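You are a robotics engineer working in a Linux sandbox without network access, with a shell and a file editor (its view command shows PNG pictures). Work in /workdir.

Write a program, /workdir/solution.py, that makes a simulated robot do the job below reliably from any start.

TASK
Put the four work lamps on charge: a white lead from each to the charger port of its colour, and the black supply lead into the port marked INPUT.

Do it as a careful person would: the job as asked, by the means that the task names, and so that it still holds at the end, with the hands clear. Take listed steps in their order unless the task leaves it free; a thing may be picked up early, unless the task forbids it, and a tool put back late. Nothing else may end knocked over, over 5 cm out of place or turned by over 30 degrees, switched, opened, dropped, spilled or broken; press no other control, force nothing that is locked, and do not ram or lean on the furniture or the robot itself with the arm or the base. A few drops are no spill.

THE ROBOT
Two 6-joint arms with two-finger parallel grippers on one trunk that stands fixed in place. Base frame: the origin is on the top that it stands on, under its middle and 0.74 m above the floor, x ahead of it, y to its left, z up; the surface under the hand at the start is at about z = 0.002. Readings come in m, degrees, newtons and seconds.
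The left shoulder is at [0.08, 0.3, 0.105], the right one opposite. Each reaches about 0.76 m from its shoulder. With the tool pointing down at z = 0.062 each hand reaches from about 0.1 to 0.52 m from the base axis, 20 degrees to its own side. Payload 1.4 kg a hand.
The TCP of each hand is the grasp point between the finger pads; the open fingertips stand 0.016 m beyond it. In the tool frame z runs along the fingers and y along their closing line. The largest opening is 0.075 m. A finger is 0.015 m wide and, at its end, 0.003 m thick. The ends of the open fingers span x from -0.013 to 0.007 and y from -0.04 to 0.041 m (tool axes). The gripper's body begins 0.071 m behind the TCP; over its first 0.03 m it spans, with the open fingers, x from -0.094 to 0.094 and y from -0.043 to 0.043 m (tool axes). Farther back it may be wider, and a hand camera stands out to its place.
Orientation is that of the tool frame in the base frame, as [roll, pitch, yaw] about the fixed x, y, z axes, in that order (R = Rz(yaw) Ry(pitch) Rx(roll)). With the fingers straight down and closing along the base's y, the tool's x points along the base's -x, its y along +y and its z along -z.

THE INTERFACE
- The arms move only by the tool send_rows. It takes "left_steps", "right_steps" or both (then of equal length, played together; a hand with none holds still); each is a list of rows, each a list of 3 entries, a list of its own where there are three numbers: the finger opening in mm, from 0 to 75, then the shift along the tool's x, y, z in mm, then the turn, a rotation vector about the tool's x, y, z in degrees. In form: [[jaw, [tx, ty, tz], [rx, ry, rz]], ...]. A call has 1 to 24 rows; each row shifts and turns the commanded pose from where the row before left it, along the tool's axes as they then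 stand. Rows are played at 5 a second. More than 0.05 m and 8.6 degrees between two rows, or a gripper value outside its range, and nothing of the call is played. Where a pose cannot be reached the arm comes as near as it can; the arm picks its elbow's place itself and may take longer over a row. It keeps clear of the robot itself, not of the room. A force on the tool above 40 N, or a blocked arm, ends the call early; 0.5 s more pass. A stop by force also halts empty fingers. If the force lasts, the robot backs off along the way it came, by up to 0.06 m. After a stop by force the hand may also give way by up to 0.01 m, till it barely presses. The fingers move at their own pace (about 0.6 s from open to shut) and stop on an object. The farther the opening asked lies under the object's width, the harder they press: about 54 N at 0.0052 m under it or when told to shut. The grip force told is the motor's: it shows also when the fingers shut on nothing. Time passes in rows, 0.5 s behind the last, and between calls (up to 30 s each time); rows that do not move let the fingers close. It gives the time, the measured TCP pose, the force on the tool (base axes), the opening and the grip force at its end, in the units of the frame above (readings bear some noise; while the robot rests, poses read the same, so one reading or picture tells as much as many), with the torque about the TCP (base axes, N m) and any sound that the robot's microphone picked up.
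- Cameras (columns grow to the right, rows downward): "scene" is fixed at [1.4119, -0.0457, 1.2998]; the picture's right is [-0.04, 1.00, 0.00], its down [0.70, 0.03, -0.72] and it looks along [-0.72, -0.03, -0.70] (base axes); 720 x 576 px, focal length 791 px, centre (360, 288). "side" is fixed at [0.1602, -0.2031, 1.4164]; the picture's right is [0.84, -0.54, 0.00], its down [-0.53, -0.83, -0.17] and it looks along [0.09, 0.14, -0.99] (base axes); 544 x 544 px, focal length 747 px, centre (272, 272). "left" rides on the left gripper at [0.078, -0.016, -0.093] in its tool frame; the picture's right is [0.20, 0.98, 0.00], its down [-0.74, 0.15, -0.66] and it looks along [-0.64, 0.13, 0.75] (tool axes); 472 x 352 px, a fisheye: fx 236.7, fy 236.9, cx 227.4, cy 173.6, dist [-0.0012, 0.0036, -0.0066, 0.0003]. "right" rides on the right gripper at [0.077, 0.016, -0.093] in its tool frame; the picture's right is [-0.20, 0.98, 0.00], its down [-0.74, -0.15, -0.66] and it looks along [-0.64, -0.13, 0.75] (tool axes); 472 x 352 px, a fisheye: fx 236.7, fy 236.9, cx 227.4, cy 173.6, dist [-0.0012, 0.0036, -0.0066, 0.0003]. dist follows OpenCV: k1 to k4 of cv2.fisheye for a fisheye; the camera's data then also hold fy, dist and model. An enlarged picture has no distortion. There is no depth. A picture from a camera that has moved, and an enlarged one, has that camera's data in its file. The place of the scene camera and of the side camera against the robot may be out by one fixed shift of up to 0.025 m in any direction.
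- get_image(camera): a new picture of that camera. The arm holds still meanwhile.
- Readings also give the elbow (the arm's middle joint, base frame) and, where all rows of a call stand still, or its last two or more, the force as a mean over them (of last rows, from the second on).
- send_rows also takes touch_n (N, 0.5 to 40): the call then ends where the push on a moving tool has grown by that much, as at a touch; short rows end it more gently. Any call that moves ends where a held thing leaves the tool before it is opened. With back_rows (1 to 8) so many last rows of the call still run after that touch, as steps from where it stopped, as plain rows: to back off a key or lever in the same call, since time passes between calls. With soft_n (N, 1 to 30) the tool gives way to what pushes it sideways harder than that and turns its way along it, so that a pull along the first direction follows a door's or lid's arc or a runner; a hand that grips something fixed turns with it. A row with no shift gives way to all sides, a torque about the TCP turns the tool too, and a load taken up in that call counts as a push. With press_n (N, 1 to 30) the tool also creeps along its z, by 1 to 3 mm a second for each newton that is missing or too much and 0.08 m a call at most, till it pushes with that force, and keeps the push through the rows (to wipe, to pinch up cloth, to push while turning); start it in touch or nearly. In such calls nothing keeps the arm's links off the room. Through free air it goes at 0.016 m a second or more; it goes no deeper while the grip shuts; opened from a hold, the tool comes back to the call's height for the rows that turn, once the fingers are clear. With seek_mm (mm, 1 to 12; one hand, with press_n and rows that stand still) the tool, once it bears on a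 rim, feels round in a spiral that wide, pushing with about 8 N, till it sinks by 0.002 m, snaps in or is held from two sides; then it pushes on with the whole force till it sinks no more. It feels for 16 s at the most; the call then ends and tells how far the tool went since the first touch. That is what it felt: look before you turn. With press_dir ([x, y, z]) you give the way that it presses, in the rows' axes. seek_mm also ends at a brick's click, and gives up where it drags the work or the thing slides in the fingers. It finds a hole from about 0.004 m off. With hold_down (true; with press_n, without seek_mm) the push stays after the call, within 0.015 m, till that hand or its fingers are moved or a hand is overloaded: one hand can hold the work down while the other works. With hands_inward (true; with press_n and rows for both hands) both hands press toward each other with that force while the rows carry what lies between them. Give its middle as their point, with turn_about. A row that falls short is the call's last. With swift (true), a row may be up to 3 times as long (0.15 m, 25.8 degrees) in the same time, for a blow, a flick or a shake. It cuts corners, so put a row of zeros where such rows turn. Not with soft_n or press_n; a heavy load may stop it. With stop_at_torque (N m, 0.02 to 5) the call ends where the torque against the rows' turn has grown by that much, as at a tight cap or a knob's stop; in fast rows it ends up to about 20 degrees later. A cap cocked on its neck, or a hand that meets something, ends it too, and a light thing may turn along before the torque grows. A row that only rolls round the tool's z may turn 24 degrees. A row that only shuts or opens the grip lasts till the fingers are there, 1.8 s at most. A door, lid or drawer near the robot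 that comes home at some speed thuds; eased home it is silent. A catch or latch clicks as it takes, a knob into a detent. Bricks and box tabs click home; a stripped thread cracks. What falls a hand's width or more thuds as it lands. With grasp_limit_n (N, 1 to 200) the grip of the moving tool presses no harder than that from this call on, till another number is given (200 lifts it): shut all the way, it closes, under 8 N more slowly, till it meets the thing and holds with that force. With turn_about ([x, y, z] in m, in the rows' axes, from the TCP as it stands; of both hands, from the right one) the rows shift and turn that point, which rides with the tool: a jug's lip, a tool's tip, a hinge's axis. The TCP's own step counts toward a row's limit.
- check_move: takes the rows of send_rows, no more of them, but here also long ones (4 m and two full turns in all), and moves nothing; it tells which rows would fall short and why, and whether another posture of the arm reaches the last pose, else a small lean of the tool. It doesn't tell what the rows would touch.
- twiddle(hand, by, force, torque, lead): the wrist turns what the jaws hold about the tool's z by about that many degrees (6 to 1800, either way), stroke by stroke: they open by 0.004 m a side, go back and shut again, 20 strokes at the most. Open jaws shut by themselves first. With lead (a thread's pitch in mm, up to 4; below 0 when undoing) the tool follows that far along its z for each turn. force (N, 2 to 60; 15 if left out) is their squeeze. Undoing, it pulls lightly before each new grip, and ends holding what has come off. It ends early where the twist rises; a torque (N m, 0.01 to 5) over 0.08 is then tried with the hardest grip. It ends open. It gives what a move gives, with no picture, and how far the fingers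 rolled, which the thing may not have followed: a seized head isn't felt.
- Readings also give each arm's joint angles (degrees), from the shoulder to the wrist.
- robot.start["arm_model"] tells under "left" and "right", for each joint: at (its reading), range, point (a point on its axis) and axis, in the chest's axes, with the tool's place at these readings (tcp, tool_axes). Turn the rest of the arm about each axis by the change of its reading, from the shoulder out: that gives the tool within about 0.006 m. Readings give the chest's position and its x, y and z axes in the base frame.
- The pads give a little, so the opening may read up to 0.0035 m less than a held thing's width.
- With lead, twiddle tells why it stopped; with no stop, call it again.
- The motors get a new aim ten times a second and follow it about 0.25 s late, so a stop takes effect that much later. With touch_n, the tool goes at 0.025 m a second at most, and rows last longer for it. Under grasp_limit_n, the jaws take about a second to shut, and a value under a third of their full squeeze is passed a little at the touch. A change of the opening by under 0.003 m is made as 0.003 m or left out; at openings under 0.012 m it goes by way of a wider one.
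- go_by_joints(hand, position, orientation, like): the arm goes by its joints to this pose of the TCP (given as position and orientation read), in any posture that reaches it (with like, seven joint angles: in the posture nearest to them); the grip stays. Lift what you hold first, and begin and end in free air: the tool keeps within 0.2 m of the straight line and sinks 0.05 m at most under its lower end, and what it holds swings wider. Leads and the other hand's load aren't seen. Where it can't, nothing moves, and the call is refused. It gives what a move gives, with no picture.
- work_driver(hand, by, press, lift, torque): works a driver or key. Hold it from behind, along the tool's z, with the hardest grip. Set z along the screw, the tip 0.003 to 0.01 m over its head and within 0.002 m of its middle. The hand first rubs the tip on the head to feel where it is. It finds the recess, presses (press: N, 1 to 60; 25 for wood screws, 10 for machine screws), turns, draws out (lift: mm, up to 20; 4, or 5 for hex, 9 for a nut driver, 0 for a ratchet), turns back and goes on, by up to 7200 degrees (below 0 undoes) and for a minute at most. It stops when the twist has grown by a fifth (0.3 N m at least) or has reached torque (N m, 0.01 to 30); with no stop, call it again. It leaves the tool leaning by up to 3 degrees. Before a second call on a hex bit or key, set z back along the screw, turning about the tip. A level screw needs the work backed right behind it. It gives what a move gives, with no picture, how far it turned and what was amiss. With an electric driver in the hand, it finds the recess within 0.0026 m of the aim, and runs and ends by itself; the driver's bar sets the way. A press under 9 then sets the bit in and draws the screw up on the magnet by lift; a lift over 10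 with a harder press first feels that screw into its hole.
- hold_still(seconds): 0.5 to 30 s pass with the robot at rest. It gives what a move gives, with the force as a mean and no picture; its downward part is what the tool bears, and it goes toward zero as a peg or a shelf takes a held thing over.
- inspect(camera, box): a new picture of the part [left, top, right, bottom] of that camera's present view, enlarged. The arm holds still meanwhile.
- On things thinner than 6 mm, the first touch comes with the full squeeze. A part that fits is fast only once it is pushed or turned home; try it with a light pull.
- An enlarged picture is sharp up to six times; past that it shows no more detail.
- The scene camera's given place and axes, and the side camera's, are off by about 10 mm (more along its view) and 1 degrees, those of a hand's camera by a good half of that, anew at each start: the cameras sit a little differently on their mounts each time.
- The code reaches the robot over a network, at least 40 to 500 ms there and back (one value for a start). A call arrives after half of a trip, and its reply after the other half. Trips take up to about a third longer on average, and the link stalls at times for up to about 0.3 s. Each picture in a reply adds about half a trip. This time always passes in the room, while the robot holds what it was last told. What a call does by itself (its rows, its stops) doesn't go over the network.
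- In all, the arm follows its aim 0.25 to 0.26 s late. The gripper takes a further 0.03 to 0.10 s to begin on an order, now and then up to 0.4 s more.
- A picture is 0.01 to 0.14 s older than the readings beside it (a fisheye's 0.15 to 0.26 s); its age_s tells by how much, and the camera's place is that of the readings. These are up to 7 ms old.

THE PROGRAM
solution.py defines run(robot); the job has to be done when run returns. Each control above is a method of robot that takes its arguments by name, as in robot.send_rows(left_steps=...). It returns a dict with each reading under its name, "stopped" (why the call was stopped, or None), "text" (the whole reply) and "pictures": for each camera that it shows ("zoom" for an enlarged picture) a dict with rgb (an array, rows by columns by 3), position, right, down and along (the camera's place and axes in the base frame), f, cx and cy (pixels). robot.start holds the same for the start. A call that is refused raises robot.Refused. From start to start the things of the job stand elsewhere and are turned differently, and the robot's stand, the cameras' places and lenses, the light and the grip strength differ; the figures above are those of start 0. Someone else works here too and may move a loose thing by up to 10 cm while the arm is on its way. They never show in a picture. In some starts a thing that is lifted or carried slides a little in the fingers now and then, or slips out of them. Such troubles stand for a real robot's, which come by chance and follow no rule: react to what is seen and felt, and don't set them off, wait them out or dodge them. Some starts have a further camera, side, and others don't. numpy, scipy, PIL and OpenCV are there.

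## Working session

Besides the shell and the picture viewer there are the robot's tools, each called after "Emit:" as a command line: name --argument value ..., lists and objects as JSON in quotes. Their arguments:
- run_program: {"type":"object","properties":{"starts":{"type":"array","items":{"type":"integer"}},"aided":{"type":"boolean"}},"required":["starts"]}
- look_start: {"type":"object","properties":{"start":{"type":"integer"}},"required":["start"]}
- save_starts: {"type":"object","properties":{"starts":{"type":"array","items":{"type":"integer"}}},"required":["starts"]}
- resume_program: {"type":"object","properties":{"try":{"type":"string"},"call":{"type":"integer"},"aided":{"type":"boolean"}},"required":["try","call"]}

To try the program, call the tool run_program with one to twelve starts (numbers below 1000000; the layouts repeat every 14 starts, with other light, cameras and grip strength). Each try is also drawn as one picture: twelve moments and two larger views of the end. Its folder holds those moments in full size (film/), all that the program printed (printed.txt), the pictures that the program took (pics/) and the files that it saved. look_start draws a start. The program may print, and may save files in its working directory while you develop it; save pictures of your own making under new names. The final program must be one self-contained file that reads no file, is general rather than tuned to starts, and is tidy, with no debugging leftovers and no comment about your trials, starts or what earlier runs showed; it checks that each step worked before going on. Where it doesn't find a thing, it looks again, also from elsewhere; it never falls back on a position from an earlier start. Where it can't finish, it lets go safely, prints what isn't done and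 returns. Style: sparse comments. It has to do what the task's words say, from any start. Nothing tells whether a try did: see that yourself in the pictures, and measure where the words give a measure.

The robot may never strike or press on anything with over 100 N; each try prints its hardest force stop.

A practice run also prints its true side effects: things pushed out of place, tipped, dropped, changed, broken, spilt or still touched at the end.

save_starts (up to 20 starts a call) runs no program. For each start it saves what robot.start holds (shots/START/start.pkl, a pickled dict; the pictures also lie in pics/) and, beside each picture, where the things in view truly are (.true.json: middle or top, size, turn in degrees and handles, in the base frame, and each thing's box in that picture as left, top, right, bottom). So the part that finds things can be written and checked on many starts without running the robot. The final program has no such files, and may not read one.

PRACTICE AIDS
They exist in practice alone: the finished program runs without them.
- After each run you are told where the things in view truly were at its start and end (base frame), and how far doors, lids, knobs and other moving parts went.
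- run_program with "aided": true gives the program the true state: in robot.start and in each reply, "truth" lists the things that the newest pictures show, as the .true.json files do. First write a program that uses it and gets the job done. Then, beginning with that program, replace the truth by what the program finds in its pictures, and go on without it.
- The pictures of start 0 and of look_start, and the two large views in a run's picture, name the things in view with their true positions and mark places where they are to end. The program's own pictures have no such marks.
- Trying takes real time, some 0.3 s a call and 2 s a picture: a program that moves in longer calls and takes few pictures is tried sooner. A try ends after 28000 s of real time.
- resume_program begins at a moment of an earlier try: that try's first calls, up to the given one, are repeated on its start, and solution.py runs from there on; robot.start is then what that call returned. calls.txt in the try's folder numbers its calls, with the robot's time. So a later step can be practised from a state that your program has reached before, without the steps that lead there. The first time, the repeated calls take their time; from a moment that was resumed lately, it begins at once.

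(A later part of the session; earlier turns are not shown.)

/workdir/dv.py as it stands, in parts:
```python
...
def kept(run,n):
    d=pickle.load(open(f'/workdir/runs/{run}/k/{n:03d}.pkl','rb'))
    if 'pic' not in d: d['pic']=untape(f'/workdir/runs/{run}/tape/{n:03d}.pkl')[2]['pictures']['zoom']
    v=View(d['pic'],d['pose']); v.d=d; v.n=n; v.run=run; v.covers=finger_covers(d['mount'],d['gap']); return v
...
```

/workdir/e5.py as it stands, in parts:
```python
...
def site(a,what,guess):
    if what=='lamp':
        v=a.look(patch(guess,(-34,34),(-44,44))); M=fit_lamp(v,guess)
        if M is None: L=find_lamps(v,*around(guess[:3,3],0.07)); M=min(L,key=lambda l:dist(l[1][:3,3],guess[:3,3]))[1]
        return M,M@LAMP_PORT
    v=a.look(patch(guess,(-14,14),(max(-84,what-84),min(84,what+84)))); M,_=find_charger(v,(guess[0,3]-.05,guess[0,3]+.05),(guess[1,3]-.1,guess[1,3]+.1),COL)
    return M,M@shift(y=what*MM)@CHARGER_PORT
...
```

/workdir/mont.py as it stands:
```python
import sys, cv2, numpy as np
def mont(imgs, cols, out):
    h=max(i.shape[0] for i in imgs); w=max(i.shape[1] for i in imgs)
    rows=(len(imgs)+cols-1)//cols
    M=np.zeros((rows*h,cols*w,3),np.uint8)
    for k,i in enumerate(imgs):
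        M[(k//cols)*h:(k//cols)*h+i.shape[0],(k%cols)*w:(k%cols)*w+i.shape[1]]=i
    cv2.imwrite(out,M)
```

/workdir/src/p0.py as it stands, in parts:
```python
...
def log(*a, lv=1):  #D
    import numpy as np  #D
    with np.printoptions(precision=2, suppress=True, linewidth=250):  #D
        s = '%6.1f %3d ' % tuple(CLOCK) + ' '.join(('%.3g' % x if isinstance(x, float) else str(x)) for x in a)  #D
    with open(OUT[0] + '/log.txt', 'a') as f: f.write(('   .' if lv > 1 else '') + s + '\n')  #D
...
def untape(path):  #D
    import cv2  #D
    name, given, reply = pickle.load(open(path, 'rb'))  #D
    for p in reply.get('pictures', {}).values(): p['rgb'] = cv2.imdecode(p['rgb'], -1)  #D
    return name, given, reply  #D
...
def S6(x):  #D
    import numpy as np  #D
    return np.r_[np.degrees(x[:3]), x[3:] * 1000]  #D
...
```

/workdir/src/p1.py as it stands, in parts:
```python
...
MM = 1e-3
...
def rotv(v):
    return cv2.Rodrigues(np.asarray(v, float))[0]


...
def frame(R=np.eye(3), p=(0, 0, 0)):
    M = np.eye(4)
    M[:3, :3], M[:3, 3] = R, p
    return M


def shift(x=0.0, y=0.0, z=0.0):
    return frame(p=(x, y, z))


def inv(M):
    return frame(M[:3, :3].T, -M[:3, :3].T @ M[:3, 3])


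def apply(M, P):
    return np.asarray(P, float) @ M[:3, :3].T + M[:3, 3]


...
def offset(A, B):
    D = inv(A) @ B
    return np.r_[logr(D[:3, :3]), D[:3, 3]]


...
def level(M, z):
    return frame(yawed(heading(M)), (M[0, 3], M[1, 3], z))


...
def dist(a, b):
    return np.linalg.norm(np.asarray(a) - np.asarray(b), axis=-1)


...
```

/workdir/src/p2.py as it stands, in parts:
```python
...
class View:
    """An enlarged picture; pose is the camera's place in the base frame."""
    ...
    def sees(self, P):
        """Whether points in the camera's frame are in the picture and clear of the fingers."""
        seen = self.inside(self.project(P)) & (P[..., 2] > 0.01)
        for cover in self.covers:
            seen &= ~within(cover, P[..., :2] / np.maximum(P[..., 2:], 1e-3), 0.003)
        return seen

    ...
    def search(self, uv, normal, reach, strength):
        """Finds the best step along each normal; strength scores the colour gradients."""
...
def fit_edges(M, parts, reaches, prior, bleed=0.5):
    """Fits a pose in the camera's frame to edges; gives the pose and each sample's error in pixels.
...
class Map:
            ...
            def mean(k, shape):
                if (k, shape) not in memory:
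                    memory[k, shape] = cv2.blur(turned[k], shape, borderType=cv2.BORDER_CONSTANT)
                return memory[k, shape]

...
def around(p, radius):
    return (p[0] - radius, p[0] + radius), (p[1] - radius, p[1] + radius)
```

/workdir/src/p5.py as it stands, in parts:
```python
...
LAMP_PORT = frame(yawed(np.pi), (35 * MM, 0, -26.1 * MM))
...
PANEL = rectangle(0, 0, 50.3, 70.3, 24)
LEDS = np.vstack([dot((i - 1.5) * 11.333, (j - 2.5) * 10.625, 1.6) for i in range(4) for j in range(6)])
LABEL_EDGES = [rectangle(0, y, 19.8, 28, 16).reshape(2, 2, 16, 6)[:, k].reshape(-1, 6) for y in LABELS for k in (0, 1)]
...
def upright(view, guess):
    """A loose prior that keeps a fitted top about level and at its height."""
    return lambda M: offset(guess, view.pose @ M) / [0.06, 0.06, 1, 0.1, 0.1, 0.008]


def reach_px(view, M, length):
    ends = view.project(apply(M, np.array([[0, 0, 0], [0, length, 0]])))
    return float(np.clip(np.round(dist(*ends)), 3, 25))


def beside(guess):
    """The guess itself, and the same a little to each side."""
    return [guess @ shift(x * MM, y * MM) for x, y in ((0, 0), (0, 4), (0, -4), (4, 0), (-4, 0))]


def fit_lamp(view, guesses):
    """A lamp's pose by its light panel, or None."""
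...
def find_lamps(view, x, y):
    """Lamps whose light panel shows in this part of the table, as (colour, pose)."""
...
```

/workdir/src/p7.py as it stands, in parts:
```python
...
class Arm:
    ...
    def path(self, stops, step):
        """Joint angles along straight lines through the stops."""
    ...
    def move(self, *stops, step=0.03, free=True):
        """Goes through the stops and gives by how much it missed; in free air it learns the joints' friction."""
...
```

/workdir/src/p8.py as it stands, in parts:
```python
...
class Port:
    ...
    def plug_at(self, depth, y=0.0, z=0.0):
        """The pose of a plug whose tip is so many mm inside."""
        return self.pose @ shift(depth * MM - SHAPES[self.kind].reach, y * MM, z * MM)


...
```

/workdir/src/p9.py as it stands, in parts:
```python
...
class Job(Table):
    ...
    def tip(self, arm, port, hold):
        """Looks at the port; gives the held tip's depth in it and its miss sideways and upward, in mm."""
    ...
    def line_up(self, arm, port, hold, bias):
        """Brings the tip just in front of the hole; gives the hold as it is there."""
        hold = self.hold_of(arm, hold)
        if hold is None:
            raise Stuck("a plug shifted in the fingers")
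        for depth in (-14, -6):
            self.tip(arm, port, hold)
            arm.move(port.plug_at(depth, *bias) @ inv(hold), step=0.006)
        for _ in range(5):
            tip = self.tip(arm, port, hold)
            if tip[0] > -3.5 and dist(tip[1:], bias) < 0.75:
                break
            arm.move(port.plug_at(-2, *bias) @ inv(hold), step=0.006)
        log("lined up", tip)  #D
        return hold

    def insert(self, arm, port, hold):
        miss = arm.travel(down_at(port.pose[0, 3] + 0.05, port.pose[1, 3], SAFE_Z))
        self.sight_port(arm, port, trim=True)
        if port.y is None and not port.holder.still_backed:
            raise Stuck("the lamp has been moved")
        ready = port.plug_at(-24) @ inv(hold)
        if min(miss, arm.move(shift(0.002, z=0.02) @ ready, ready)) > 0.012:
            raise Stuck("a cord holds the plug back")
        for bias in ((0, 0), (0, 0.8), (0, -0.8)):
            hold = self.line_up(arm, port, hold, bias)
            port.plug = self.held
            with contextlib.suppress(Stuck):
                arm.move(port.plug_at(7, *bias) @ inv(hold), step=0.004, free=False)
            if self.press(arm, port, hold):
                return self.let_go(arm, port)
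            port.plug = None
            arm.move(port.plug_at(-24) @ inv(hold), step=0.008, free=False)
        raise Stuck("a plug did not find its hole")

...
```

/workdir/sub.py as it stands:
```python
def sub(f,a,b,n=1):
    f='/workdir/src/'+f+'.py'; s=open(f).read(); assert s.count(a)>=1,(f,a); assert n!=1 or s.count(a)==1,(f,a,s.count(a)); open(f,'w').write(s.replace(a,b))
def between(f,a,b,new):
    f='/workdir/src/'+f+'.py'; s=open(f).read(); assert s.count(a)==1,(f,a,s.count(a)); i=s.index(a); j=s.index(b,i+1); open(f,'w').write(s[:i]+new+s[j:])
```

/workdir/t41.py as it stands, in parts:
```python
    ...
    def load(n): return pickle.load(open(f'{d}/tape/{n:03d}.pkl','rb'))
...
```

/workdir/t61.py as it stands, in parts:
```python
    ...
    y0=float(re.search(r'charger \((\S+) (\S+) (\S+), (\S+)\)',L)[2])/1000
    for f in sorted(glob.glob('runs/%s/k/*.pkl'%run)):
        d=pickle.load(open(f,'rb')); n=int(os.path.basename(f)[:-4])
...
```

```bash
cd /workdir; cat src/p7.py; cat src/p3.py; cat src/p0.py
```

```text
# ---------------------------------------------------------------- arms

JOINTS = [0, 1, 3, 4, 5, 6]
STIFFNESS = np.array([80, 80, 80, 10, 10, 10.0])
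SAFE_Z = 0.082


class Stuck(Exception):
    """A step could not be done."""


class Arm:
    """Poses are given in the base frame; tilt and lift correct what the motors read."""

    def __init__(self, robot, side):
        self.robot, self.side = robot, side
        model, chest = robot.start["arm_model"][side], np.array(robot.start["chest position"])
        self.home = np.radians(model["at"])[JOINTS]
        self.limits = np.radians(model["range"])[JOINTS]
        self.points = np.array(model["point"])[JOINTS] + chest
        self.axes = unit(np.array(model["axis"])[JOINTS])
        self.rest = frame(Rotation.from_matrix(np.array(model["tool_axes"]).T).as_matrix(), model["tcp"] + chest)
        self.rising = np.radians([0.3, 0.85, 0.6, 0.55, 0.55, 0.7])
        self.falling = -np.radians([0.3, 1.15, 1.0, 0.6, 0.55, 0.7])
        self.tilt, self.lift = np.eye(3), 0.0
        self.jaw, self.adrift, self.heard = 75.0, False, ""
        self.take(robot.start)
        self.command, self.park = self.read.copy(), self.read.copy()
        self.lens = Lens(robot.start["pictures"][side])
        self.mount = self.nominal = inv(self.read) @ told_pose(robot.start["pictures"][side])

    def take(self, reply):
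        side = self.side
        self.read = frame(Rotation.from_euler("xyz", reply[side + "_orientation"], degrees=True).as_matrix(),
                          reply[side + "_position"])
        self.q = self.solve(self.read, np.radians(reply[side + "_joint angles"])[JOINTS])[0]
        self.gap, self.reply = reply[side + "_finger_gap"], reply
        self.force = np.array(reply[side + "_ft_force"])  #D

    @property
    def pose(self):
        return frame(self.tilt @ self.read[:3, :3], self.read[:3, 3] + EZ * self.lift)

    def trim(self, view, top):
        """Corrects the readings, and the view, by a lamp's or the charger's level top; gives its corrected pose."""
        before = self.pose
        self.tilt = rotv(np.cross(top[:3, 2], EZ)) @ self.tilt
        self.lift += TOP_Z - (self.pose @ inv(before) @ top)[2, 3]
        view.pose = self.pose @ inv(before) @ view.pose
        log("trim", self.side, np.degrees(logr(self.tilt)), self.lift / MM, lv=2)  #D
        return self.pose @ inv(before) @ top

    def forward(self, q):
        M, points, axes = np.eye(4), [], []
        for point, axis, turn in zip(self.points, self.axes, q - self.home):
            points.append(apply(M, point))
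            axes.append(M[:3, :3] @ axis)
            R = rotv(axis * turn)
            M = M @ frame(R, point - R @ point)
        M, axes = M @ self.rest, np.array(axes)
        return M, np.vstack([np.cross(axes, M[:3, 3] - points).T, axes.T])

    def solve(self, M, q):
        q, scale = q.copy(), np.array([1, 1, 1, 0.2, 0.2, 0.2])
        for _ in range(40):
            at, J = self.forward(q)
            e = np.r_[M[:3, 3] - at[:3, 3], logr(M[:3, :3] @ at[:3, :3].T)] * scale
            if np.abs(e).max() < 2e-6:
                break
            J = J * scale[:, None]
            step = np.linalg.solve(J.T @ J + 1e-5 * np.eye(6), J.T @ e)
            q += step * min(1, 0.3 / np.abs(step).max())
        return q, np.abs(e).max()

    def joints(self, M, q=None):
        read = frame(self.tilt.T @ M[:3, :3], M[:3, 3] - EZ * self.lift)
        return self.solve(read, self.q if q is None else q)

    def reaches(self, M, spare=0.012):
        """Whether the pose, and one a little farther out, lie inside the joints' ranges."""
        out = unit((M[:3, 3] - self.points[0]) * [1, 1, 0]) * spare
        for target in (M, shift(*out) @ M):
            q, miss = self.joints(target, self.home)
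            if miss > 1e-4 or (q < self.limits[:, 0] + 0.02).any() or (q > self.limits[:, 1] - 0.02).any():
                return False
        return True

    def leant(self, M):
        """The pose with the fingers leaning outward as little as brings it in reach, or None."""
        axis = np.cross(unit((M[:3, 3] - self.points[0]) * [1, 1, 0]), EZ)
        poses = (frame(rotv(axis * angle) @ M[:3, :3], M[:3, 3]) for angle in np.arange(0, 0.55, 0.03))
        return next((pose for pose in poses if self.reaches(pose, 0.004)), None)

    def eased(self, M):
        pose = self.leant(M)
        return M if pose is None else pose

    def rows(self, poses):
        """The rows from the command through these poses, and the pose after each row."""
        rows, stops = [], [self.command]
        for M in poses:
            at = stops[-1]
            move, turn = M[:3, 3] - at[:3, 3], logr(M[:3, :3] @ at[:3, :3].T)
            n = int(max(np.linalg.norm(move) / 0.048, np.linalg.norm(turn) / 0.145)) + 1
            for k in range(1, n + 1):
                R = stops[-1][:3, :3]
                rows.append([float(self.jaw), (R.T @ move / n / MM).tolist(), np.degrees(R.T @ turn / n).tolist()])
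                stops.append(frame(rotv(turn * k / n) @ at[:3, :3], at[:3, 3] + move * k / n))
        return rows, stops[1:]

    def allows(self, qs):
        """Whether the arm's own checks let these commands through."""
        if (qs[-1] < self.limits[:, 0]).any() or (qs[-1] > self.limits[:, 1]).any():
            return False
        rows = self.rows([self.forward(q)[0] for q in qs])[0]
        text = self.robot.check_move(**{self.side + "_steps": rows[:24]})["text"]
        if "fall short" in text: log("short", text)  #D
        return "fall short" not in text

    def send(self, poses):
        """Plays the commands; tells whether all of them were let through."""
        (rows, stops), self.heard = self.rows(poses), ""
        for first in range(0, len(rows), 24):
            self.take(self.robot.send_rows(**{self.side + "_steps": rows[first:first + 24]}))
            self.heard += str(self.reply.get("heard", ""))
            if "heard" in self.reply: log("heard", self.reply["heard"])  #D
            if self.reply["stopped"] or "out of reach" in self.reply["text"]: log("STOPPED", self.side, self.reply["stopped"], [k[40:] + str(v) for k, v in self.reply.items() if "reach" in k], self.force, self.gap)  #D
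            if self.reply["stopped"]:
                self.command = self.read.copy()
                self.adrift |= "now the measured" not in str(self.reply["stopped"])
                return False
            short = re.search(r"out of reach.*?row (\d+)", self.reply["text"])
            if short:
                self.command, self.adrift = stops[first + int(short[1]) - 1], True
                return False
        self.command = stops[-1]
        return True

    def drive(self, qs):
        return self.send([self.forward(q)[0] for q in qs])

    def glide(self, goal):
        """Commands in small steps of the joints from the present one to this one."""
        now = self.solve(self.command, self.q)[0]
        steps = int(np.abs(goal - now).max() / 0.1) + 1
        return [now + (goal - now) * k / steps for k in range(1, steps + 1)]

    def relax(self):
        for _ in range(3):
            goal = self.q + (self.rising + self.falling) / 2
            if self.drive(self.glide(goal) + [goal]):
                return

    def rise(self, z=SAFE_Z):
        """Goes straight up into free air; after a hard push or a stop it sets the commanded pose anew there."""
        if self.pose[2, 3] < z - 0.008:
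            self.move(self.eased(shift(z=z - self.pose[2, 3]) @ self.pose), free=False)
        if self.adrift:
            pose = shift(z=0.008) @ self.read
            angles = Rotation.from_matrix(pose[:3, :3]).as_euler("xyz", degrees=True).tolist()
            with contextlib.suppress(self.robot.Refused):
                self.take(self.robot.go_by_joints(hand=self.side, position=pose[:3, 3].tolist(), orientation=angles,
                                                  like=self.reply[self.side + "_joint angles"]))
                self.command, self.adrift = pose, False

    def travel(self, M, jaw=None):
        """Goes to a pose by way of a height that clears everything on the table; the fingers move only up there."""
        self.rise()
        self.jaw = jaw or self.jaw
        over = shift(z=max(0.0, SAFE_Z - M[2, 3])) @ M
        if abs(wrap(heading(M) - heading(self.pose))) > 2:
            self.move(down_at(*self.pose[:3, 3]))
        return self.move(self.eased(over), self.eased(M))

    def leaning(self, M, force, point):
        """The command under which the soft joints rest at a pose while a point of it pushes with this force."""
        q = self.joints(M)[0]
        J = self.forward(q)[1]
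        torque = J.T @ np.r_[force, np.cross(point - M[:3, 3], force)]
        return q + (self.rising + self.falling) / 2 + torque / STIFFNESS

    def bear(self, M, force, point):
        """Pushes like that, unless the command would come too near the robot's body or a joint's end."""
        qs = self.glide(self.leaning(M, force, point))
        if not self.allows(qs + [self.leaning(M, force + 0.7 * unit(force), point)]):
            return False
        self.drive(qs + qs[-1:] * 2)
        return True

    def path(self, stops, step):
        """Joint angles along straight lines through the stops."""
        at, qs = self.pose, [self.q]
        for M in stops:
            if len(qs) > 1 and np.allclose(M, at):
                continue
            move, turn = M[:3, 3] - at[:3, 3], logr(M[:3, :3] @ at[:3, :3].T)
            n = int(max(np.linalg.norm(move) / step, np.linalg.norm(turn) / (4 * step))) + 1
            for k in np.arange(1, n + 1) / n:
                q, miss = self.joints(frame(rotv(turn * k) @ at[:3, :3], at[:3, 3] + move * k), qs[-1])
                if miss > 0.004:
                    raise Stuck("a pose is out of reach")
                qs.append(np.clip(q, self.limits[:, 0] + 0.02, self.limits[:, 1] - 0.02))
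            at = M
        return qs

    def lead(self, qs):
        """The path's commands: each joint is led by its friction, on the side that it moves to."""
        middle, band = (self.rising + self.falling) / 2, (self.rising - self.falling) / 2
        side, out = np.zeros(6), []
        for a, b in zip(qs, qs[1:]):
            side = np.where(np.abs(b - a) > [6e-4, 6e-4, 6e-4, 1e-3, 1e-3, 3e-3], np.sign(b - a), side)
            out.append(b + middle + band * side)
        return out, side

    def move(self, *stops, step=0.03, free=True):
        """Goes through the stops and gives by how much it missed; in free air it learns the joints' friction."""
        qs = self.path(stops, step)
        commands, side = self.lead(qs)
        whole = self.drive(commands + commands[-1:] * 2 + [qs[-1] + (self.rising + self.falling) / 2])
        miss, twist = np.linalg.norm(offset(self.pose, stops[-1]).reshape(2, 3), axis=1)[::-1]
        self.adrift |= bool(miss > (0.015 if free else 0.03) or twist > 0.12)
        if not whole and (self.reply["stopped"] or miss > 0.008):
            raise Stuck("a move was cut short")
        if free and whole and miss < 0.015:
            short = np.clip(qs[-1] - self.q, -0.006, 0.006) * np.where(np.abs(qs[-1] - qs[0]) > 0.005, 0.7, 0.35)
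            self.rising = np.clip(self.rising + short * (side > 0), -0.01, 0.05)
            self.falling = np.clip(self.falling + short * (side < 0), -0.05, 0.01)
        log("move", self.side, stops[-1][:3, 3] / MM, "err", (self.pose[:3, 3] - stops[-1][:3, 3]) / MM, np.degrees(self.q - qs[-1]), np.degrees(qs[-1] - qs[0]), lv=2)  #D
        return miss

    def grip(self, jaw):
        self.jaw = jaw
        self.send([self.command] * 2)

    def calibrate(self):
        """Finds where the hand's camera truly sits."""
        side, best = np.sign(self.park[1, 3]), 0.0
        for x, y in ((0.33, 0.2), (0.3, 0.1), (0.3, 0.26)):
            self.travel(down_at(x, side * y, SAFE_Z))
            shots = []
            for jaw in (66, 20):
                self.grip(jaw)
                shots.append((self.look(patch(self.pose, (-25, 18), (-48, 48), 10)), self.gap))
            mount, quality = find_mount(shots, self.nominal)
            log("mount", self.side, S6(offset(self.nominal, mount)), quality)  #D
            if quality > best:
                self.mount, best = mount, quality
            if best > 0.85:
                break

    def look(self, points):
        """An enlarged picture that shows these points of the base frame, as far as the camera can."""
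        camera = self.pose @ self.mount
        box = self.lens.box(apply(inv(camera), points))
        pic = self.robot.inspect(camera=self.side, box=box)["pictures"]["zoom"]
        view = View(pic, camera)
        view.covers = finger_covers(self.mount, self.gap)
        keep(self, view, pic, box)  #D
        return view


# ---------------------------------------------------------------- fingers

TIP_Z = 16 * MM
FINGER_EDGES = [((5.85, 3.5, 11.94), (5.75, 7.34, -9.75), 16), ((5.73, 8.39, -13.43), (5.6, 15.54, -30.38), 20),
                ((5.67, 1.06, 15.8), (5.67, 1.74, 15.8), 2), ((-35.83, 1.21, -17.68), (-12.57, -0.25, 6.66), 16)]


def finger_edges(gap):
    """Outline of both fingers in the tool frame; the inner edges show only when well open."""
    out = []
    for side in (-1, 1):
        for a, b, n in FINGER_EDGES[:4 if gap > 0.04 else 3]:
            a, b = (np.array([x, side * (gap / MM / 2 + y), z]) for x, y, z in (a, b))
            out.append(line(a, b, n) * [1, 1, 1, side, side, side])
    return np.vstack(out)


def finger_covers(mount, gap):
    """What the fingers hide, as polygons on the camera's unit plane."""
    pieces = [[(6, 0, 16), (6, 3, 16), (-4, 0, 16), (6, 8, -12), (6, 0, -12), (-30, 0, -12)],
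              [(6, 8, -11), (6, 0, -11), (-30, 0, -11), (6, 32, -68), (6, 0, -68), (-80, 0, -68), (-80, 32, -68)]]
    covers = []
    for side, piece in itertools.product((-1, 1), pieces):
        P = apply(inv(mount), (np.array(piece) * MM + EY * gap / 2) * [1, side, 1])
        covers.append(cv2.convexHull((P[:, :2] / P[:, 2:]).astype(np.float32))[:, 0])
    return covers


def find_mount(shots, nominal):
    """The camera's pose in the tool frame, from pictures of the fingers at known openings."""
    for view, _ in shots:
        view.covers = []
    models = [(view, finger_edges(gap), brighter) for view, gap in shots]
    shades = [cv2.GaussianBlur(np.log(view.rgb.mean(2) + 10), (0, 0), 2.5) for view, _ in shots]
    span = np.arange(-120, 121, 3.0)
    grid = np.stack(np.meshgrid(span, span), -1).reshape(-1, 1, 2)
    start, tries = inv(nominal), []
    for depth in np.arange(-30, 31, 6) * MM:
        M, score = shift(z=depth) @ start, 0
        for (view, edges, _), shade in zip(models, shades):
            uv, n = view.trace(M, edges)
            step = view.sample(uv + 6 * n + grid, shade) - view.sample(uv - 6 * n + grid, shade)
            score = score + np.clip(step, -0.4, 0.4).sum(1)
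        move = grid[score.argmax(), 0] / view.f * apply(M, (0, 0, 0.005))[2]
        tries.append((score.max(), shift(*move) @ M))

    def prior(M):
        return offset(nominal, inv(M)) / [0.012, 0.012, 0.012, 0.008, 0.008, 0.012]

    fits = [fit_edges(M, lambda M: models, (16, 12, 8, 5, 3, 3), prior)
            for _, M in sorted(tries, key=lambda t: -t[0])[:3]]
    M, error = max(fits, key=lambda fit: (fit[1] < 0.7).sum())
    return inv(M), (error < 0.7).sum() / max(np.isfinite(error).sum(), 0.5 * len(error))


import os, pickle, sys, traceback, time  #D
KEPT = []; NOTE = ['']; CLOCK = [0.0, 0]; REPLAY = None; OUT = ['.']  #D
def log(*a, lv=1):  #D
    import numpy as np  #D
    with np.printoptions(precision=2, suppress=True, linewidth=250):  #D
        s = '%6.1f %3d ' % tuple(CLOCK) + ' '.join(('%.3g' % x if isinstance(x, float) else str(x)) for x in a)  #D
    with open(OUT[0] + '/log.txt', 'a') as f: f.write(('   .' if lv > 1 else '') + s + '\n')  #D
def keep(arm, view, pic, box):  #D
    os.makedirs(OUT[0] + '/k', exist_ok=True); n = CLOCK[1]; view.n = n  #D
    who = '/'.join(f.name for f in traceback.extract_stack()[-5:-2])  #D
    pickle.dump(dict(pose=view.pose, side=arm.side, mount=arm.mount, nominal=arm.nominal, read=arm.read, q=arm.q, gap=arm.gap, box=box, who=who, note=NOTE[0], t=arm.reply['t']), open(OUT[0] + '/k/%03d.pkl' % n, 'wb'))  #D
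    log('pic', n, arm.side, who, lv=2)  #D
def untape(path):  #D
    import cv2  #D
    name, given, reply = pickle.load(open(path, 'rb'))  #D
    for p in reply.get('pictures', {}).values(): p['rgb'] = cv2.imdecode(p['rgb'], -1)  #D
    return name, given, reply  #D
class Tape:  #D
    def __init__(self, robot):  #D
        self._robot = robot; self.Refused = robot.Refused; os.makedirs(OUT[0] + '/tape', exist_ok=True); CLOCK[:] = 0.0, -1  #D
        self.start = self._call('start', {})  #D
    def _call(self, name, given):  #D
        import cv2  #D
        CLOCK[1] += 1; n = CLOCK[1]; path = OUT[0] + '/tape/%03d.pkl' % n  #D
        if REPLAY and n <= REPLAY[1]:  #D
            src = '/workdir/runs/%s/tape/%03d.pkl' % (REPLAY[0], n); was, _, reply = untape(src)  #D
            if was != name: raise SystemExit('tape differs at %d: %s, not %s' % (n, was, name))  #D
            if not os.path.lexists(path): os.symlink(os.path.realpath(src), path)  #D
        else:  #D
            try: reply = self._robot.start if name == 'start' else getattr(self._robot, name)(**given)  #D
            except self.Refused as e: reply = dict(refused=str(e)); log('REFUSED', name, e)  #D
            pics = {k: dict(p, rgb=cv2.imencode('.png', p['rgb'])[1]) for k, p in reply.get('pictures', {}).items()}  #D
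            pickle.dump((name, given, dict(reply, pictures=pics)), open(path, 'wb'))  #D
        if 'refused' in reply: raise self.Refused(reply['refused'])  #D
        CLOCK[0] = reply.get('t', CLOCK[0])  #D
        return reply  #D
    def __getattr__(self, name):  #D
        return lambda **given: self._call(name, given)  #D
def S6(x):  #D
    import numpy as np  #D
    return np.r_[np.degrees(x[:3]), x[3:] * 1000]  #D
def P3(M):  #D
    import numpy as np  #D
    return '(%.0f %.0f %.0f, %.0f)' % (*(M[:3, 3] * 1000), np.degrees(np.arctan2(M[1, 0], M[0, 0])))  #D
```

```bash
cd /workdir; cat > t74.py <<'E'
from dv import *
import re
for run in sorted(glob.glob('runs/03[23]_start*')):
    run=run[5:]; L=open('runs/%s/log.txt'%run).read().split('\n')
    y0=float(re.search(r'charger \((\S+) (\S+) (\S+), (\S+)\)','\n'.join(L))[2])/1000
    out={}
    st=untape(f'runs/{run}/tape/000.pkl')[2]
    for l in L:
        m=re.match(r'\s+\.\s*[\d.]+\s+(\d+) tip \[.*?\] F \[.*?\] site \[(.*?)\] \[(.*?)\]',l)
        if not m: continue
        n=int(m[1]); site=np.array(m[2].split(),float)/1000; r=np.radians(np.array(m[3].split(),float))
        try: d=pickle.load(open(f'runs/{run}/k/{n:03d}.pkl','rb'))
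        except: continue
        M=frame(rotv(r),site)
        depth=float(re.search(r'tip \[(.*?)\]',l)[1].split()[3])
        if depth>-10: continue
        v=kept(run,n)
        ch=abs(site[1]-y0)<0.05
        E=np.vstack(LABEL_EDGES) if ch else PANEL
        k=v.sees(apply(inv(v.pose)@M,E[:,:3])).sum()
        out.setdefault((d['side'][0],'ch' if ch else 'lamp'),[]).append(int(k))
    print(run,[round(st['pictures'][s]['f']) for s in ('left','right')],{k:min(v) for k,v in sorted(out.items())},re.findall(r'mount (\w)\w+ (\[.*?\])','\n'.join(L)))
E
python t74.py; grep -c blind runs/03[23]*/log.txt | grep -v ":0"
```

```text
032_start100 [237, 237] {('l', 'ch'): 154, ('l', 'lamp'): 93, ('r', 'ch'): 156, ('r', 'lamp'): 68} [('r', '[ 0.08 -0.39 -0.41  4.9   1.53  8.59]'), ('l', '[-0.43  0.37  0.26  0.55  2.05 -3.51]')]
032_start101 [237, 237] {('l', 'ch'): 154, ('l', 'lamp'): 74, ('r', 'ch'): 153, ('r', 'lamp'): 62} [('r', '[ 0.4  -0.31  0.02 -0.99 -4.05 10.97]'), ('l', '[ 0.23  0.14  0.74 -3.21  2.86  5.52]')]
032_start102 [237, 237] {('l', 'lamp'): 63, ('r', 'ch'): 154, ('r', 'lamp'): 96} [('r', '[ -0.16  -0.34  -0.35  -0.41  -4.77 -10.29]'), ('l', '[-0.28  0.29  0.34 -1.36  6.36  8.28]')]
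032_start103 [237, 237] {('l', 'ch'): 147, ('l', 'lamp'): 66, ('r', 'ch'): 151, ('r', 'lamp'): 96} [('r', '[ -0.21   0.13  -0.21   0.55  -1.89 -11.66]'), ('l', '[-0.01 -0.39  0.34  4.92  1.76  8.9 ]')]
032_start104 [237, 237] {('l', 'ch'): 152, ('l', 'lamp'): 96, ('r', 'ch'): 155, ('r', 'lamp'): 69} [('r', '[0.13 0.24 0.22 4.18 4.54 6.7 ]'), ('l', '[ 0.63  0.46  0.44 -2.29 -0.04 -5.02]')]
032_start105 [237, 237] {('l', 'ch'): 152, ('l', 'lamp'): 96, ('r', 'ch'): 150, ('r', 'lamp'): 96} [('r', '[ -0.01  -0.02  -0.17  -0.83  -6.72 -13.53]'), ('l', '[  0.13   0.15   0.87   1.49   0.66 -16.26]')]
032_start106 [237, 237] {('l', 'ch'): 152, ('l', 'lamp'): 70, ('r', 'ch'): 152, ('r', 'lamp'): 96} [('r', '[ -0.36  -0.09   0.04   0.33  -0.45 -11.79]'), ('l', '[-0.13 -0.26  0.34 -6.16  4.28  4.87]')]
032_start107 [237, 237] {('l', 'ch'): 151, ('l', 'lamp'): 59, ('r', 'ch'): 154, ('r', 'lamp'): 83} [('r', '[-0.33 -0.24  0.2   0.45 -1.4   1.48]'), ('l', '[ 0.78 -1.26 -0.03 -2.16  4.53 12.76]')]
032_start108 [237, 237] {('l', 'ch'): 151, ('l', 'lamp'): 96, ('r', 'ch'): 155, ('r', 'lamp'): 84} [('r', '[ 0.32 -0.01 -0.16 -4.21 -5.15  3.42]'), ('l', '[ 0.34 -0.07 -0.07  1.12 -2.51 -2.68]')]
032_start109 [237, 237] {('l', 'ch'): 155, ('l', 'lamp'): 92, ('r', 'ch'): 152, ('r', 'lamp'): 96} [('r', '[ 0.13 -0.65  0.14  5.53  2.57 -6.95]'), ('l', '[ 0.2   0.19  0.04 -0.38  2.29 -1.49]')]
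032_start110 [237, 237] {('l', 'ch'): 154, ('l', 'lamp'): 84, ('r', 'ch'): 155, ('r', 'lamp'): 83} [('r', '[ 0.3   0.18 -0.39  3.26 -2.03  4.2 ]'), ('l', '[ 0.6   0.35  0.71 -0.03  2.32  1.94]')]
032_start111 [237, 237] {('l', 'ch'): 154, ('l', 'lamp'): 87, ('r', 'ch'): 151, ('r', 'lamp'): 64} [('r', '[-0.18 -0.32 -0.28 -1.3   3.4  12.95]'), ('l', '[ 0.11 -0.11 -0.48  1.7  -0.6   2.06]')]
033_start112 [237, 237] {('l', 'ch'): 153, ('l', 'lamp'): 89, ('r', 'ch'): 152, ('r', 'lamp'): 64} [('r', '[-0.25 -0.1   0.45 -0.79 -4.77 12.13]'), ('l', '[ 0.81 -0.2   0.52 -4.4   2.97  0.38]')]
033_start113 [237, 237] {('l', 'ch'): 154, ('l', 'lamp'): 95, ('r', 'ch'): 153, ('r', 'lamp'): 96} [('r', '[ 0.26 -0.3  -0.76 -3.14  0.81 -5.55]'), ('l', '[ 0.65  0.39  0.7   0.43 -1.92  0.46]')]
033_start114 [237, 237] {('l', 'ch'): 152, ('l', 'lamp'): 93, ('r', 'ch'): 152, ('r', 'lamp'): 96} [('r', '[  0.15  -0.21  -0.58   1.3    3.97 -15.42]'), ('l', '[ 0.76  0.43  0.25 -6.23  4.32 -3.73]')]
033_start115 [237, 237] {('l', 'ch'): 151, ('l', 'lamp'): 82, ('r', 'ch'): 152, ('r', 'lamp'): 96} [('r', '[ 0.62 -0.37  0.13 -0.13  3.08 -8.56]'), ('l', '[ 0.77  0.3   0.2   6.7  -2.96  5.4 ]')]
033_start116 [237, 237] {('r', 'ch'): 155, ('r', 'lamp'): 92} [('r', '[ 0.02 -0.34  0.26  1.48  2.16  0.86]'), ('l', '[ 0.85  0.23  0.37 -9.43  5.92 16.54]')]
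033_start117 [237, 237] {('l', 'ch'): 151, ('l', 'lamp'): 66, ('r', 'ch'): 151, ('r', 'lamp'): 62} [('r', '[-0.46  0.   -0.68 -2.14  0.19 11.54]'), ('l', '[-0.05 -0.28 -0.25  6.91  5.13  6.33]')]
033_start118 [237, 237] {('l', 'ch'): 150, ('l', 'lamp'): 96, ('r', 'ch'): 155, ('r', 'lamp'): 84} [('r', '[ 0.08 -0.18  0.02  4.33 -2.58  3.3 ]'), ('l', '[ 0.14 -0.07 -0.26 -1.83 -1.06 -7.68]')]
033_start119 [237, 237] {('l', 'ch'): 155, ('l', 'lamp'): 68, ('r', 'ch'): 152, ('r', 'lamp'): 92} [('r', '[ 0.64 -0.04  0.15 -2.14  2.88 -0.61]'), ('l', '[ 0.49 -0.05  0.57 -1.84 -3.68 10.22]')]
033_start120 [237, 237] {('l', 'ch'): 152, ('l', 'lamp'): 96, ('r', 'ch'): 152, ('r', 'lamp'): 96} [('r', '[ 0.65  0.39  0.35  1.39 -0.2  -5.07]'), ('l', '[ 0.08  0.6  -0.55 -2.97 -0.91 -6.51]')]
033_start121 [237, 237] {('l', 'ch'): 154, ('l', 'lamp'): 78, ('r', 'ch'): 149, ('r', 'lamp'): 63} [('r', '[-0.14 -0.66  0.39 -8.46  4.21 11.2 ]'), ('l', '[ 0.43 -0.56  0.29 -0.02  6.7   2.64]')]
033_start122 [237, 237] {('l', 'ch'): 153, ('l', 'lamp'): 89, ('r', 'ch'): 154, ('r', 'lamp'): 85} [('r', '[ 0.83 -0.31  0.   -3.25 -2.23  2.25]'), ('l', '[ 0.41  0.28  0.14 -1.59  6.49 -4.  ]')]
033_start123 [237, 237] {('l', 'ch'): 155, ('l', 'lamp'): 96, ('r', 'ch'): 153, ('r', 'lamp'): 96} [('r', '[ 0.26  0.09 -0.34 -0.95 -5.36 -8.79]'), ('l', '[ 0.61  0.02  0.19 -1.43  1.45 -1.53]')]
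runs/033_start116/log.txt:12
```

```bash
cd /workdir; cp -r src old/src_c10a; python - <<'E'
from sub import *
between('p5','def fit_lamp(view, guesses):','def find_lamps(view, x, y):','''def fit_lamp(view, guesses):
    """A lamp's pose by its light panel, or None. From close by, the diodes make up for edges that are out of view."""
    prior, wide = upright(view, guesses[0]), reach_px(view, inv(view.pose) @ guesses[0], 6 * MM)
    panel = [(view, PANEL, leaves_white)]
    parts = panel + [(view, LEDS, leaves_yellow)] * (wide >= 9)
    best = 0.5, None
    for guess in guesses:
        M, error = fit_edges(inv(view.pose) @ guess, lambda M: panel, (wide, wide, wide // 2 + 1, 3), prior)
        if len(error) < (55 if wide < 15 else 30) or (error < 1.3).mean() < 0.86:
            continue
        M, error = fit_edges(M, lambda M: parts, (3, 2, 2), prior)
        M, share = view.pose @ M, (error < 1).mean()
        if share > best[0] and abs(M[2, 3] - guesses[0][2, 3]) < 0.02 and M[2, 2] > 0.985:
            best = share, M
        if best[0] > 0.85:
            break
    return best[1]


''')
E
sed -n '/^def fit_lamp/,/^def find_lamps/p' src/p5.py
cat > t75.py <<'E'
from dv import *
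import re,time
part=int(sys.argv[1]); rng=np.random.default_rng(part); res=[]; t0=time.time()
for run in sorted(glob.glob('runs/03[23]_start*'))[part::2]:
    run=run[5:]; L=open('runs/%s/log.txt'%run).read().split('\n')
    y0=float(re.search(r'charger \((\S+) (\S+) (\S+), (\S+)\)','\n'.join(L))[2])/1000
    for l in L:
        m=re.match(r'\s+\.\s*[\d.]+\s+(\d+) tip \[(.*?)\] F \[.*?\] site \[(.*?)\] \[(.*?)\]',l)
        if not m: continue
        n=int(m[1]); site=np.array(m[3].split(),float)/1000; r=np.radians(np.array(m[4].split(),float))
        if float(m[2].split()[3])>-10 or abs(site[1]-y0)<0.05: continue
        v=kept(run,n); T=frame(rotv(r),site)
        if v.sees(apply(inv(v.pose)@T,PANEL[:,:3])).sum()>90 and rng.random()<0.5: continue
        # crop top and outer side
        H,W=v.rgb.shape[:2]
        for k in range(2):
            top=int(rng.uniform(0,110)); side=int(rng.uniform(0,90))
            pic=dict(v.d['pic']); 
            if v.d['side']=='left': pic['rgb']=pic['rgb'][top:,:W-side]
            else: pic['rgb']=pic['rgb'][top:,side:]; pic['cx']-=side
            pic['cy']-=top
            w=View(pic,v.pose); w.covers=v.covers
            cnt=w.sees(apply(inv(v.pose)@T,PANEL[:,:3])).sum()
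            g=shift(*rng.normal(0,0.002,3))@T@frame(rotv(rng.normal(0,0.015,3)))
            M=fit_lamp(w,beside(g))
            if M is None: res.append((cnt,np.nan,np.nan)); continue
            o=S6(offset(T@LAMP_PORT,M@LAMP_PORT)); res.append((cnt,np.abs(o[:3]).max(),np.abs(o[3:]).max()))
            if res[-1][2]>1.2: print('bad',run,n,cnt,o)
res=np.array(res)
for a,b in ((0,30),(30,35),(35,40),(40,45),(45,50),(50,55),(55,70),(70,100)):
    r=res[(res[:,0]>=a)&(res[:,0]<b)]
    if len(r): ok=r[~np.isnan(r[:,1])]; print(a,b,len(r),'fail',len(r)-len(ok),*( ('ang',np.percentile(ok[:,1],[50,90,100]),'mm',np.percentile(ok[:,2],[50,90,100])) if len(ok) else ()))
print((time.time()-t0)/len(res))
E
python t75.py 0 > /tmp/a0 & python t75.py 1 > /tmp/a1; wait; cat /tmp/a0 /tmp/a1
```

```text
def fit_lamp(view, guesses):
    """A lamp's pose by its light panel, or None. From close by, the diodes make up for edges that are out of view."""
    prior, wide = upright(view, guesses[0]), reach_px(view, inv(view.pose) @ guesses[0], 6 * MM)
    panel = [(view, PANEL, leaves_white)]
    parts = panel + [(view, LEDS, leaves_yellow)] * (wide >= 9)
    best = 0.5, None
    for guess in guesses:
        M, error = fit_edges(inv(view.pose) @ guess, lambda M: panel, (wide, wide, wide // 2 + 1, 3), prior)
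        if len(error) < (55 if wide < 15 else 30) or (error < 1.3).mean() < 0.86:
            continue
        M, error = fit_edges(M, lambda M: parts, (3, 2, 2), prior)
        M, share = view.pose @ M, (error < 1).mean()
        if share > best[0] and abs(M[2, 3] - guesses[0][2, 3]) < 0.02 and M[2, 2] > 0.985:
            best = share, M
        if best[0] > 0.85:
            break
    return best[1]


def find_lamps(view, x, y):
bad 032_start104 175 60 [ 4.27 -0.99 -0.34  0.59  2.    0.66]
45 50 5 fail 0 ang [0.21 0.28 0.31] mm [0.16 0.18 0.18]
50 55 6 fail 0 ang [0.28 0.34 0.38] mm [0.18 0.21 0.23]
55 70 39 fail 1 ang [0.22 0.29 4.27] mm [0.14 0.21 2.  ]
70 100 84 fail 0 ang [0.01 0.09 0.14] mm [0.01 0.06 0.11]
0.08817098211886278
bad 033_start121 200 58 [ 4.37 -0.03 -0.74  0.4   2.4   2.96]
45 50 2 fail 0 ang [0.16 0.2  0.21] mm [0.09 0.1  0.1 ]
50 55 15 fail 0 ang [0.08 0.29 0.33] mm [0.04 0.18 0.19]
55 70 52 fail 0 ang [0.2  0.26 4.37] mm [0.14 0.18 2.96]
70 100 51 fail 0 ang [0.02 0.08 0.14] mm [0.02 0.05 0.09]
0.0947181761264801
```

```bash
cd /workdir; sed -e 's/rng.uniform(0,110)/rng.uniform(30,170)/; s/rng.uniform(0,90)/rng.uniform(0,130)/; s/for k in range(2)/for k in range(4)/' t75.py > t76.py
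python - <<'E'
s=open('/workdir/t76.py').read()
s=s.replace("import re,time","""import re,time
import dv
src=open('/workdir/src/p5.py').read(); src=src[src.index('def fit_lamp'):src.index('def find_lamps')].replace('return best[1]','SH.append(best[0]); return best[1]'); SH=[]; exec(src)""")
s=s.replace("print('bad',run,n,cnt,o)","print('bad',run,n,cnt,o,SH[-1])")
s+="\nprint(np.percentile([x for x in SH if x>0.5],[0,1,5,10,25,50]))"
open('/workdir/t76.py','w').write(s)
E
python t76.py 0 > /tmp/a0 & python t76.py 1 > /tmp/a1; wait; cat /tmp/a0 /tmp/a1
```

```text
bad 032_start108 220 65 [ 3.99 -2.38 -1.09  1.51  2.39  0.5 ] 0.5775862068965517
bad 033_start122 245 55 [ 3.94  0.49 -0.61  0.07  1.95  1.92] 0.6261682242990654
0 30 1 fail 1
30 35 3 fail 0 ang [0.14 0.42 0.49] mm [0.1  0.25 0.29]
35 40 13 fail 0 ang [0.15 0.37 0.54] mm [0.08 0.25 0.31]
40 45 15 fail 0 ang [0.22 0.3  0.35] mm [0.13 0.21 0.24]
45 50 20 fail 1 ang [0.22 0.33 0.55] mm [0.15 0.24 0.32]
50 55 38 fail 1 ang [0.22 0.32 0.46] mm [0.16 0.21 0.28]
55 70 95 fail 0 ang [0.24 0.32 3.99] mm [0.16 0.21 2.39]
70 100 71 fail 0 ang [0.05 0.12 0.2 ] mm [0.03 0.09 0.13]
0.06779393181204796
[0.58 0.9  0.95 0.97 0.98 0.99]
0 30 1 fail 1
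30 35 3 fail 0 ang [0.14 0.25 0.28] mm [0.1  0.14 0.15]
35 40 12 fail 0 ang [0.11 0.27 0.33] mm [0.08 0.19 0.2 ]
40 45 20 fail 0 ang [0.16 0.31 0.42] mm [0.09 0.22 0.27]
45 50 26 fail 0 ang [0.16 0.29 0.32] mm [0.12 0.2  0.25]
50 55 49 fail 1 ang [0.21 0.32 0.37] mm [0.14 0.21 0.24]
55 70 84 fail 0 ang [0.23 0.29 0.35] mm [0.16 0.19 0.24]
70 100 69 fail 1 ang [0.05 0.12 0.18] mm [0.03 0.08 0.13]
0.07882833300214825
[0.91 0.93 0.96 0.97 0.98 0.99]
```

```bash
cd /workdir; cat > t77.py <<'E'
from dv import *
import re,time
src=open('/workdir/src/p5.py').read(); src=src[src.index('def fit_lamp'):src.index('def find_lamps')].replace('return best[1]','SH.append((wide,best[0])); return best[1]'); SH=[]; exec(src)
part=int(sys.argv[1]); rng=np.random.default_rng(part); R=[]
for run in sorted(glob.glob('runs/03[23]_start*'))[part::2]:
    run=run[5:]; L=open('runs/%s/log.txt'%run).read()
    y0=float(re.search(r'charger \((\S+) (\S+) (\S+), (\S+)\)',L)[2])/1000
    for f in sorted(glob.glob('runs/%s/k/*.pkl'%run)):
        d=pickle.load(open(f,'rb')); n=int(os.path.basename(f)[:-4])
        if not d['who'].endswith('sight'): continue
        if rng.random()>(0.06 if 'tip' in d['who'] else 0.15 if 'visit' in d['who'] or 'port' in d['who'] else 0.7): continue
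        tool=d['pose']@inv(d['mount'])
        if abs(tool[1,3]-y0)<0.1: continue
        v=kept(run,n)
        found=sorted(find_lamps(v,*around(tool[:3,3]-(0.03,0,0),0.09)),key=lambda c:dist(c[1][:2,3],tool[:2,3]))
        if not found: print('noref',run,n,d['who']); continue
        M=fit_lamp(v,beside(level(found[0][1],found[0][1][2,3])))
        R.append((*SH[-1],d['who'],run,n))
for who in sorted({r[2] for r in R}):
    a=np.array([r[:2] for r in R if r[2]==who]); print(who,len(a),'wide',a[:,0].min(),a[:,0].max(),'share',np.percentile(a[:,1],[0,5,25,50]))
print([r for r in R if r[1]<0.8])
E
python t77.py 0 > /tmp/a0 & python t77.py 1 > /tmp/a1; wait; cat /tmp/a0 /tmp/a1
```

```text
noref 032_start102 118 carry/straddle/sight
noref 032_start102 122 carry/straddle/sight
noref 032_start102 124 carry/straddle/sight
noref 032_start102 127 settle/carry/sight
noref 032_start104 86 settle/carry/sight
noref 033_start112 84 carry/straddle/sight
noref 033_start112 87 settle/carry/sight
noref 033_start114 86 settle/carry/sight
noref 033_start116 120 carry/straddle/sight
noref 033_start116 122 carry/straddle/sight
noref 033_start116 124 carry/straddle/sight
noref 033_start116 127 settle/carry/sight
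noref 033_start118 86 settle/carry/sight
noref 033_start122 198 tip/sight_port/sight
carry/straddle/sight 12 wide 23.0 25.0 share [1. 1. 1. 1.]
confirm/visit/sight 17 wide 23.0 25.0 share [0.97 0.98 1.   1.  ]
depth_in/sight_port/sight 7 wide 13.0 19.0 share [1. 1. 1. 1.]
insert/sight_port/sight 11 wide 14.0 16.0 share [1. 1. 1. 1.]
seat_in/sight_port/sight 7 wide 15.0 18.0 share [1. 1. 1. 1.]
settle/visit/sight 30 wide 22.0 25.0 share [0.95 0.97 1.   1.  ]
square/visit/sight 6 wide 24.0 25.0 share [1. 1. 1. 1.]
tip/sight_port/sight 38 wide 15.0 24.0 share [0.94 0.96 0.97 0.98]
[]
noref 032_start103 86 settle/carry/sight
noref 032_start105 75 settle/carry/sight
noref 033_start117 86 settle/carry/sight
noref 033_start121 124 settle/carry/sight
noref 033_start123 88 settle/carry/sight
carry/straddle/sight 34 wide 23.0 25.0 share [1. 1. 1. 1.]
confirm/visit/sight 17 wide 23.0 25.0 share [0.94 0.95 0.97 1.  ]
depth_in/sight_port/sight 7 wide 14.0 20.0 share [1. 1. 1. 1.]
insert/sight_port/sight 12 wide 14.0 18.0 share [1. 1. 1. 1.]
seat_in/sight_port/sight 5 wide 15.0 21.0 share [1. 1. 1. 1.]
settle/visit/sight 22 wide 23.0 25.0 share [0.91 0.96 0.98 1.  ]
square/visit/sight 4 wide 24.0 25.0 share [1. 1. 1. 1.]
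tip/sight_port/sight 34 wide 15.0 23.0 share [0.93 0.94 0.95 0.98]
[]
```

```bash
cd /workdir; python - <<'E'
from sub import *
sub('p5','''    best = 0.5, None
    for guess in guesses:
        M, error = fit_edges(inv(view.pose) @ guess, lambda M: panel''','''    least, best = (55, (0.5, None)) if wide < 15 else (30, (0.75, None))
    for guess in guesses:
        M, error = fit_edges(inv(view.pose) @ guess, lambda M: panel''')
sub('p5','len(error) < (55 if wide < 15 else 30) or','len(error) < least or')
sub('p5','''    least, best = (55, (0.5, None)) if wide < 15 else (30, (0.75, None))
''','''    least, share = (55, 0.5) if wide < 15 else (30, 0.75)
    best = share, None
''')
sub('p9','''        for depth in (-14, -6):
            self.tip(arm, port, hold)
            arm.move(port.plug_at(depth, *bias) @ inv(hold), step=0.006)
''','''        with contextlib.suppress(Stuck):
            self.tip(arm, port, hold)
        arm.move(port.plug_at(-14, *bias) @ inv(hold), step=0.006)
        self.tip(arm, port, hold)
        arm.move(port.plug_at(-6, *bias) @ inv(hold), step=0.006)
''')
E
python t76.py 0 > /tmp/a0 & python t76.py 1 > /tmp/a1; wait; cat /tmp/a0 /tmp/a1; python t59.py 0 > /tmp/a0 & python t59.py 1 > /tmp/a1; wait; tail -8 /tmp/a0 /tmp/a1 2>/dev/null || (tail -n 8 /tmp/a0; tail -n 8 /tmp/a1)
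```

```text
0 30 1 fail 1
30 35 3 fail 0 ang [0.14 0.42 0.49] mm [0.1  0.25 0.29]
35 40 13 fail 0 ang [0.15 0.37 0.54] mm [0.08 0.25 0.31]
40 45 15 fail 0 ang [0.22 0.3  0.35] mm [0.13 0.21 0.24]
45 50 20 fail 1 ang [0.22 0.33 0.55] mm [0.15 0.24 0.32]
50 55 38 fail 1 ang [0.22 0.32 0.46] mm [0.16 0.21 0.28]
55 70 95 fail 2 ang [0.23 0.3  0.42] mm [0.16 0.2  0.27]
70 100 71 fail 0 ang [0.05 0.12 0.2 ] mm [0.03 0.09 0.13]
0.100049564614892
[0.75 0.83 0.94 0.97 0.98 0.99]
0 30 1 fail 1
30 35 3 fail 0 ang [0.14 0.25 0.28] mm [0.1  0.14 0.15]
35 40 12 fail 0 ang [0.11 0.27 0.33] mm [0.08 0.19 0.2 ]
40 45 20 fail 0 ang [0.16 0.31 0.42] mm [0.09 0.22 0.27]
45 50 26 fail 0 ang [0.16 0.29 0.32] mm [0.12 0.2  0.25]
50 55 49 fail 1 ang [0.21 0.32 0.37] mm [0.14 0.21 0.24]
55 70 84 fail 0 ang [0.23 0.29 0.35] mm [0.16 0.19 0.24]
70 100 69 fail 1 ang [0.05 0.12 0.18] mm [0.03 0.08 0.13]
0.08186955253283183
[0.75 0.92 0.96 0.97 0.98 0.99]
noref 026_start32 120 settle/carry/sight
fail 026_start45 55 settle/visit/sight
noref 030_start17 692 fetch/carry/sight
noref 030_start17 727 settle/carry/sight
noref 030_start17 736 settle/carry/sight
noref 030_start17 738 settle/carry/sight
noref 030_start17 753 settle/carry/sight
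432 bad 0 fail 2 0.2645643800497055
noref 026_start40 718 settle/carry/sight
noref 026_start40 793 settle/visit/sight
fail 026_start40 808 settle/carry/sight
noref 026_start40 810 settle/carry/sight
noref 026_start40 812 settle/carry/sight
noref 026_start40 819 settle/carry/sight
noref 026_start54 431 press/tip/sight
350 bad 0 fail 4 0.29859471252986364
```

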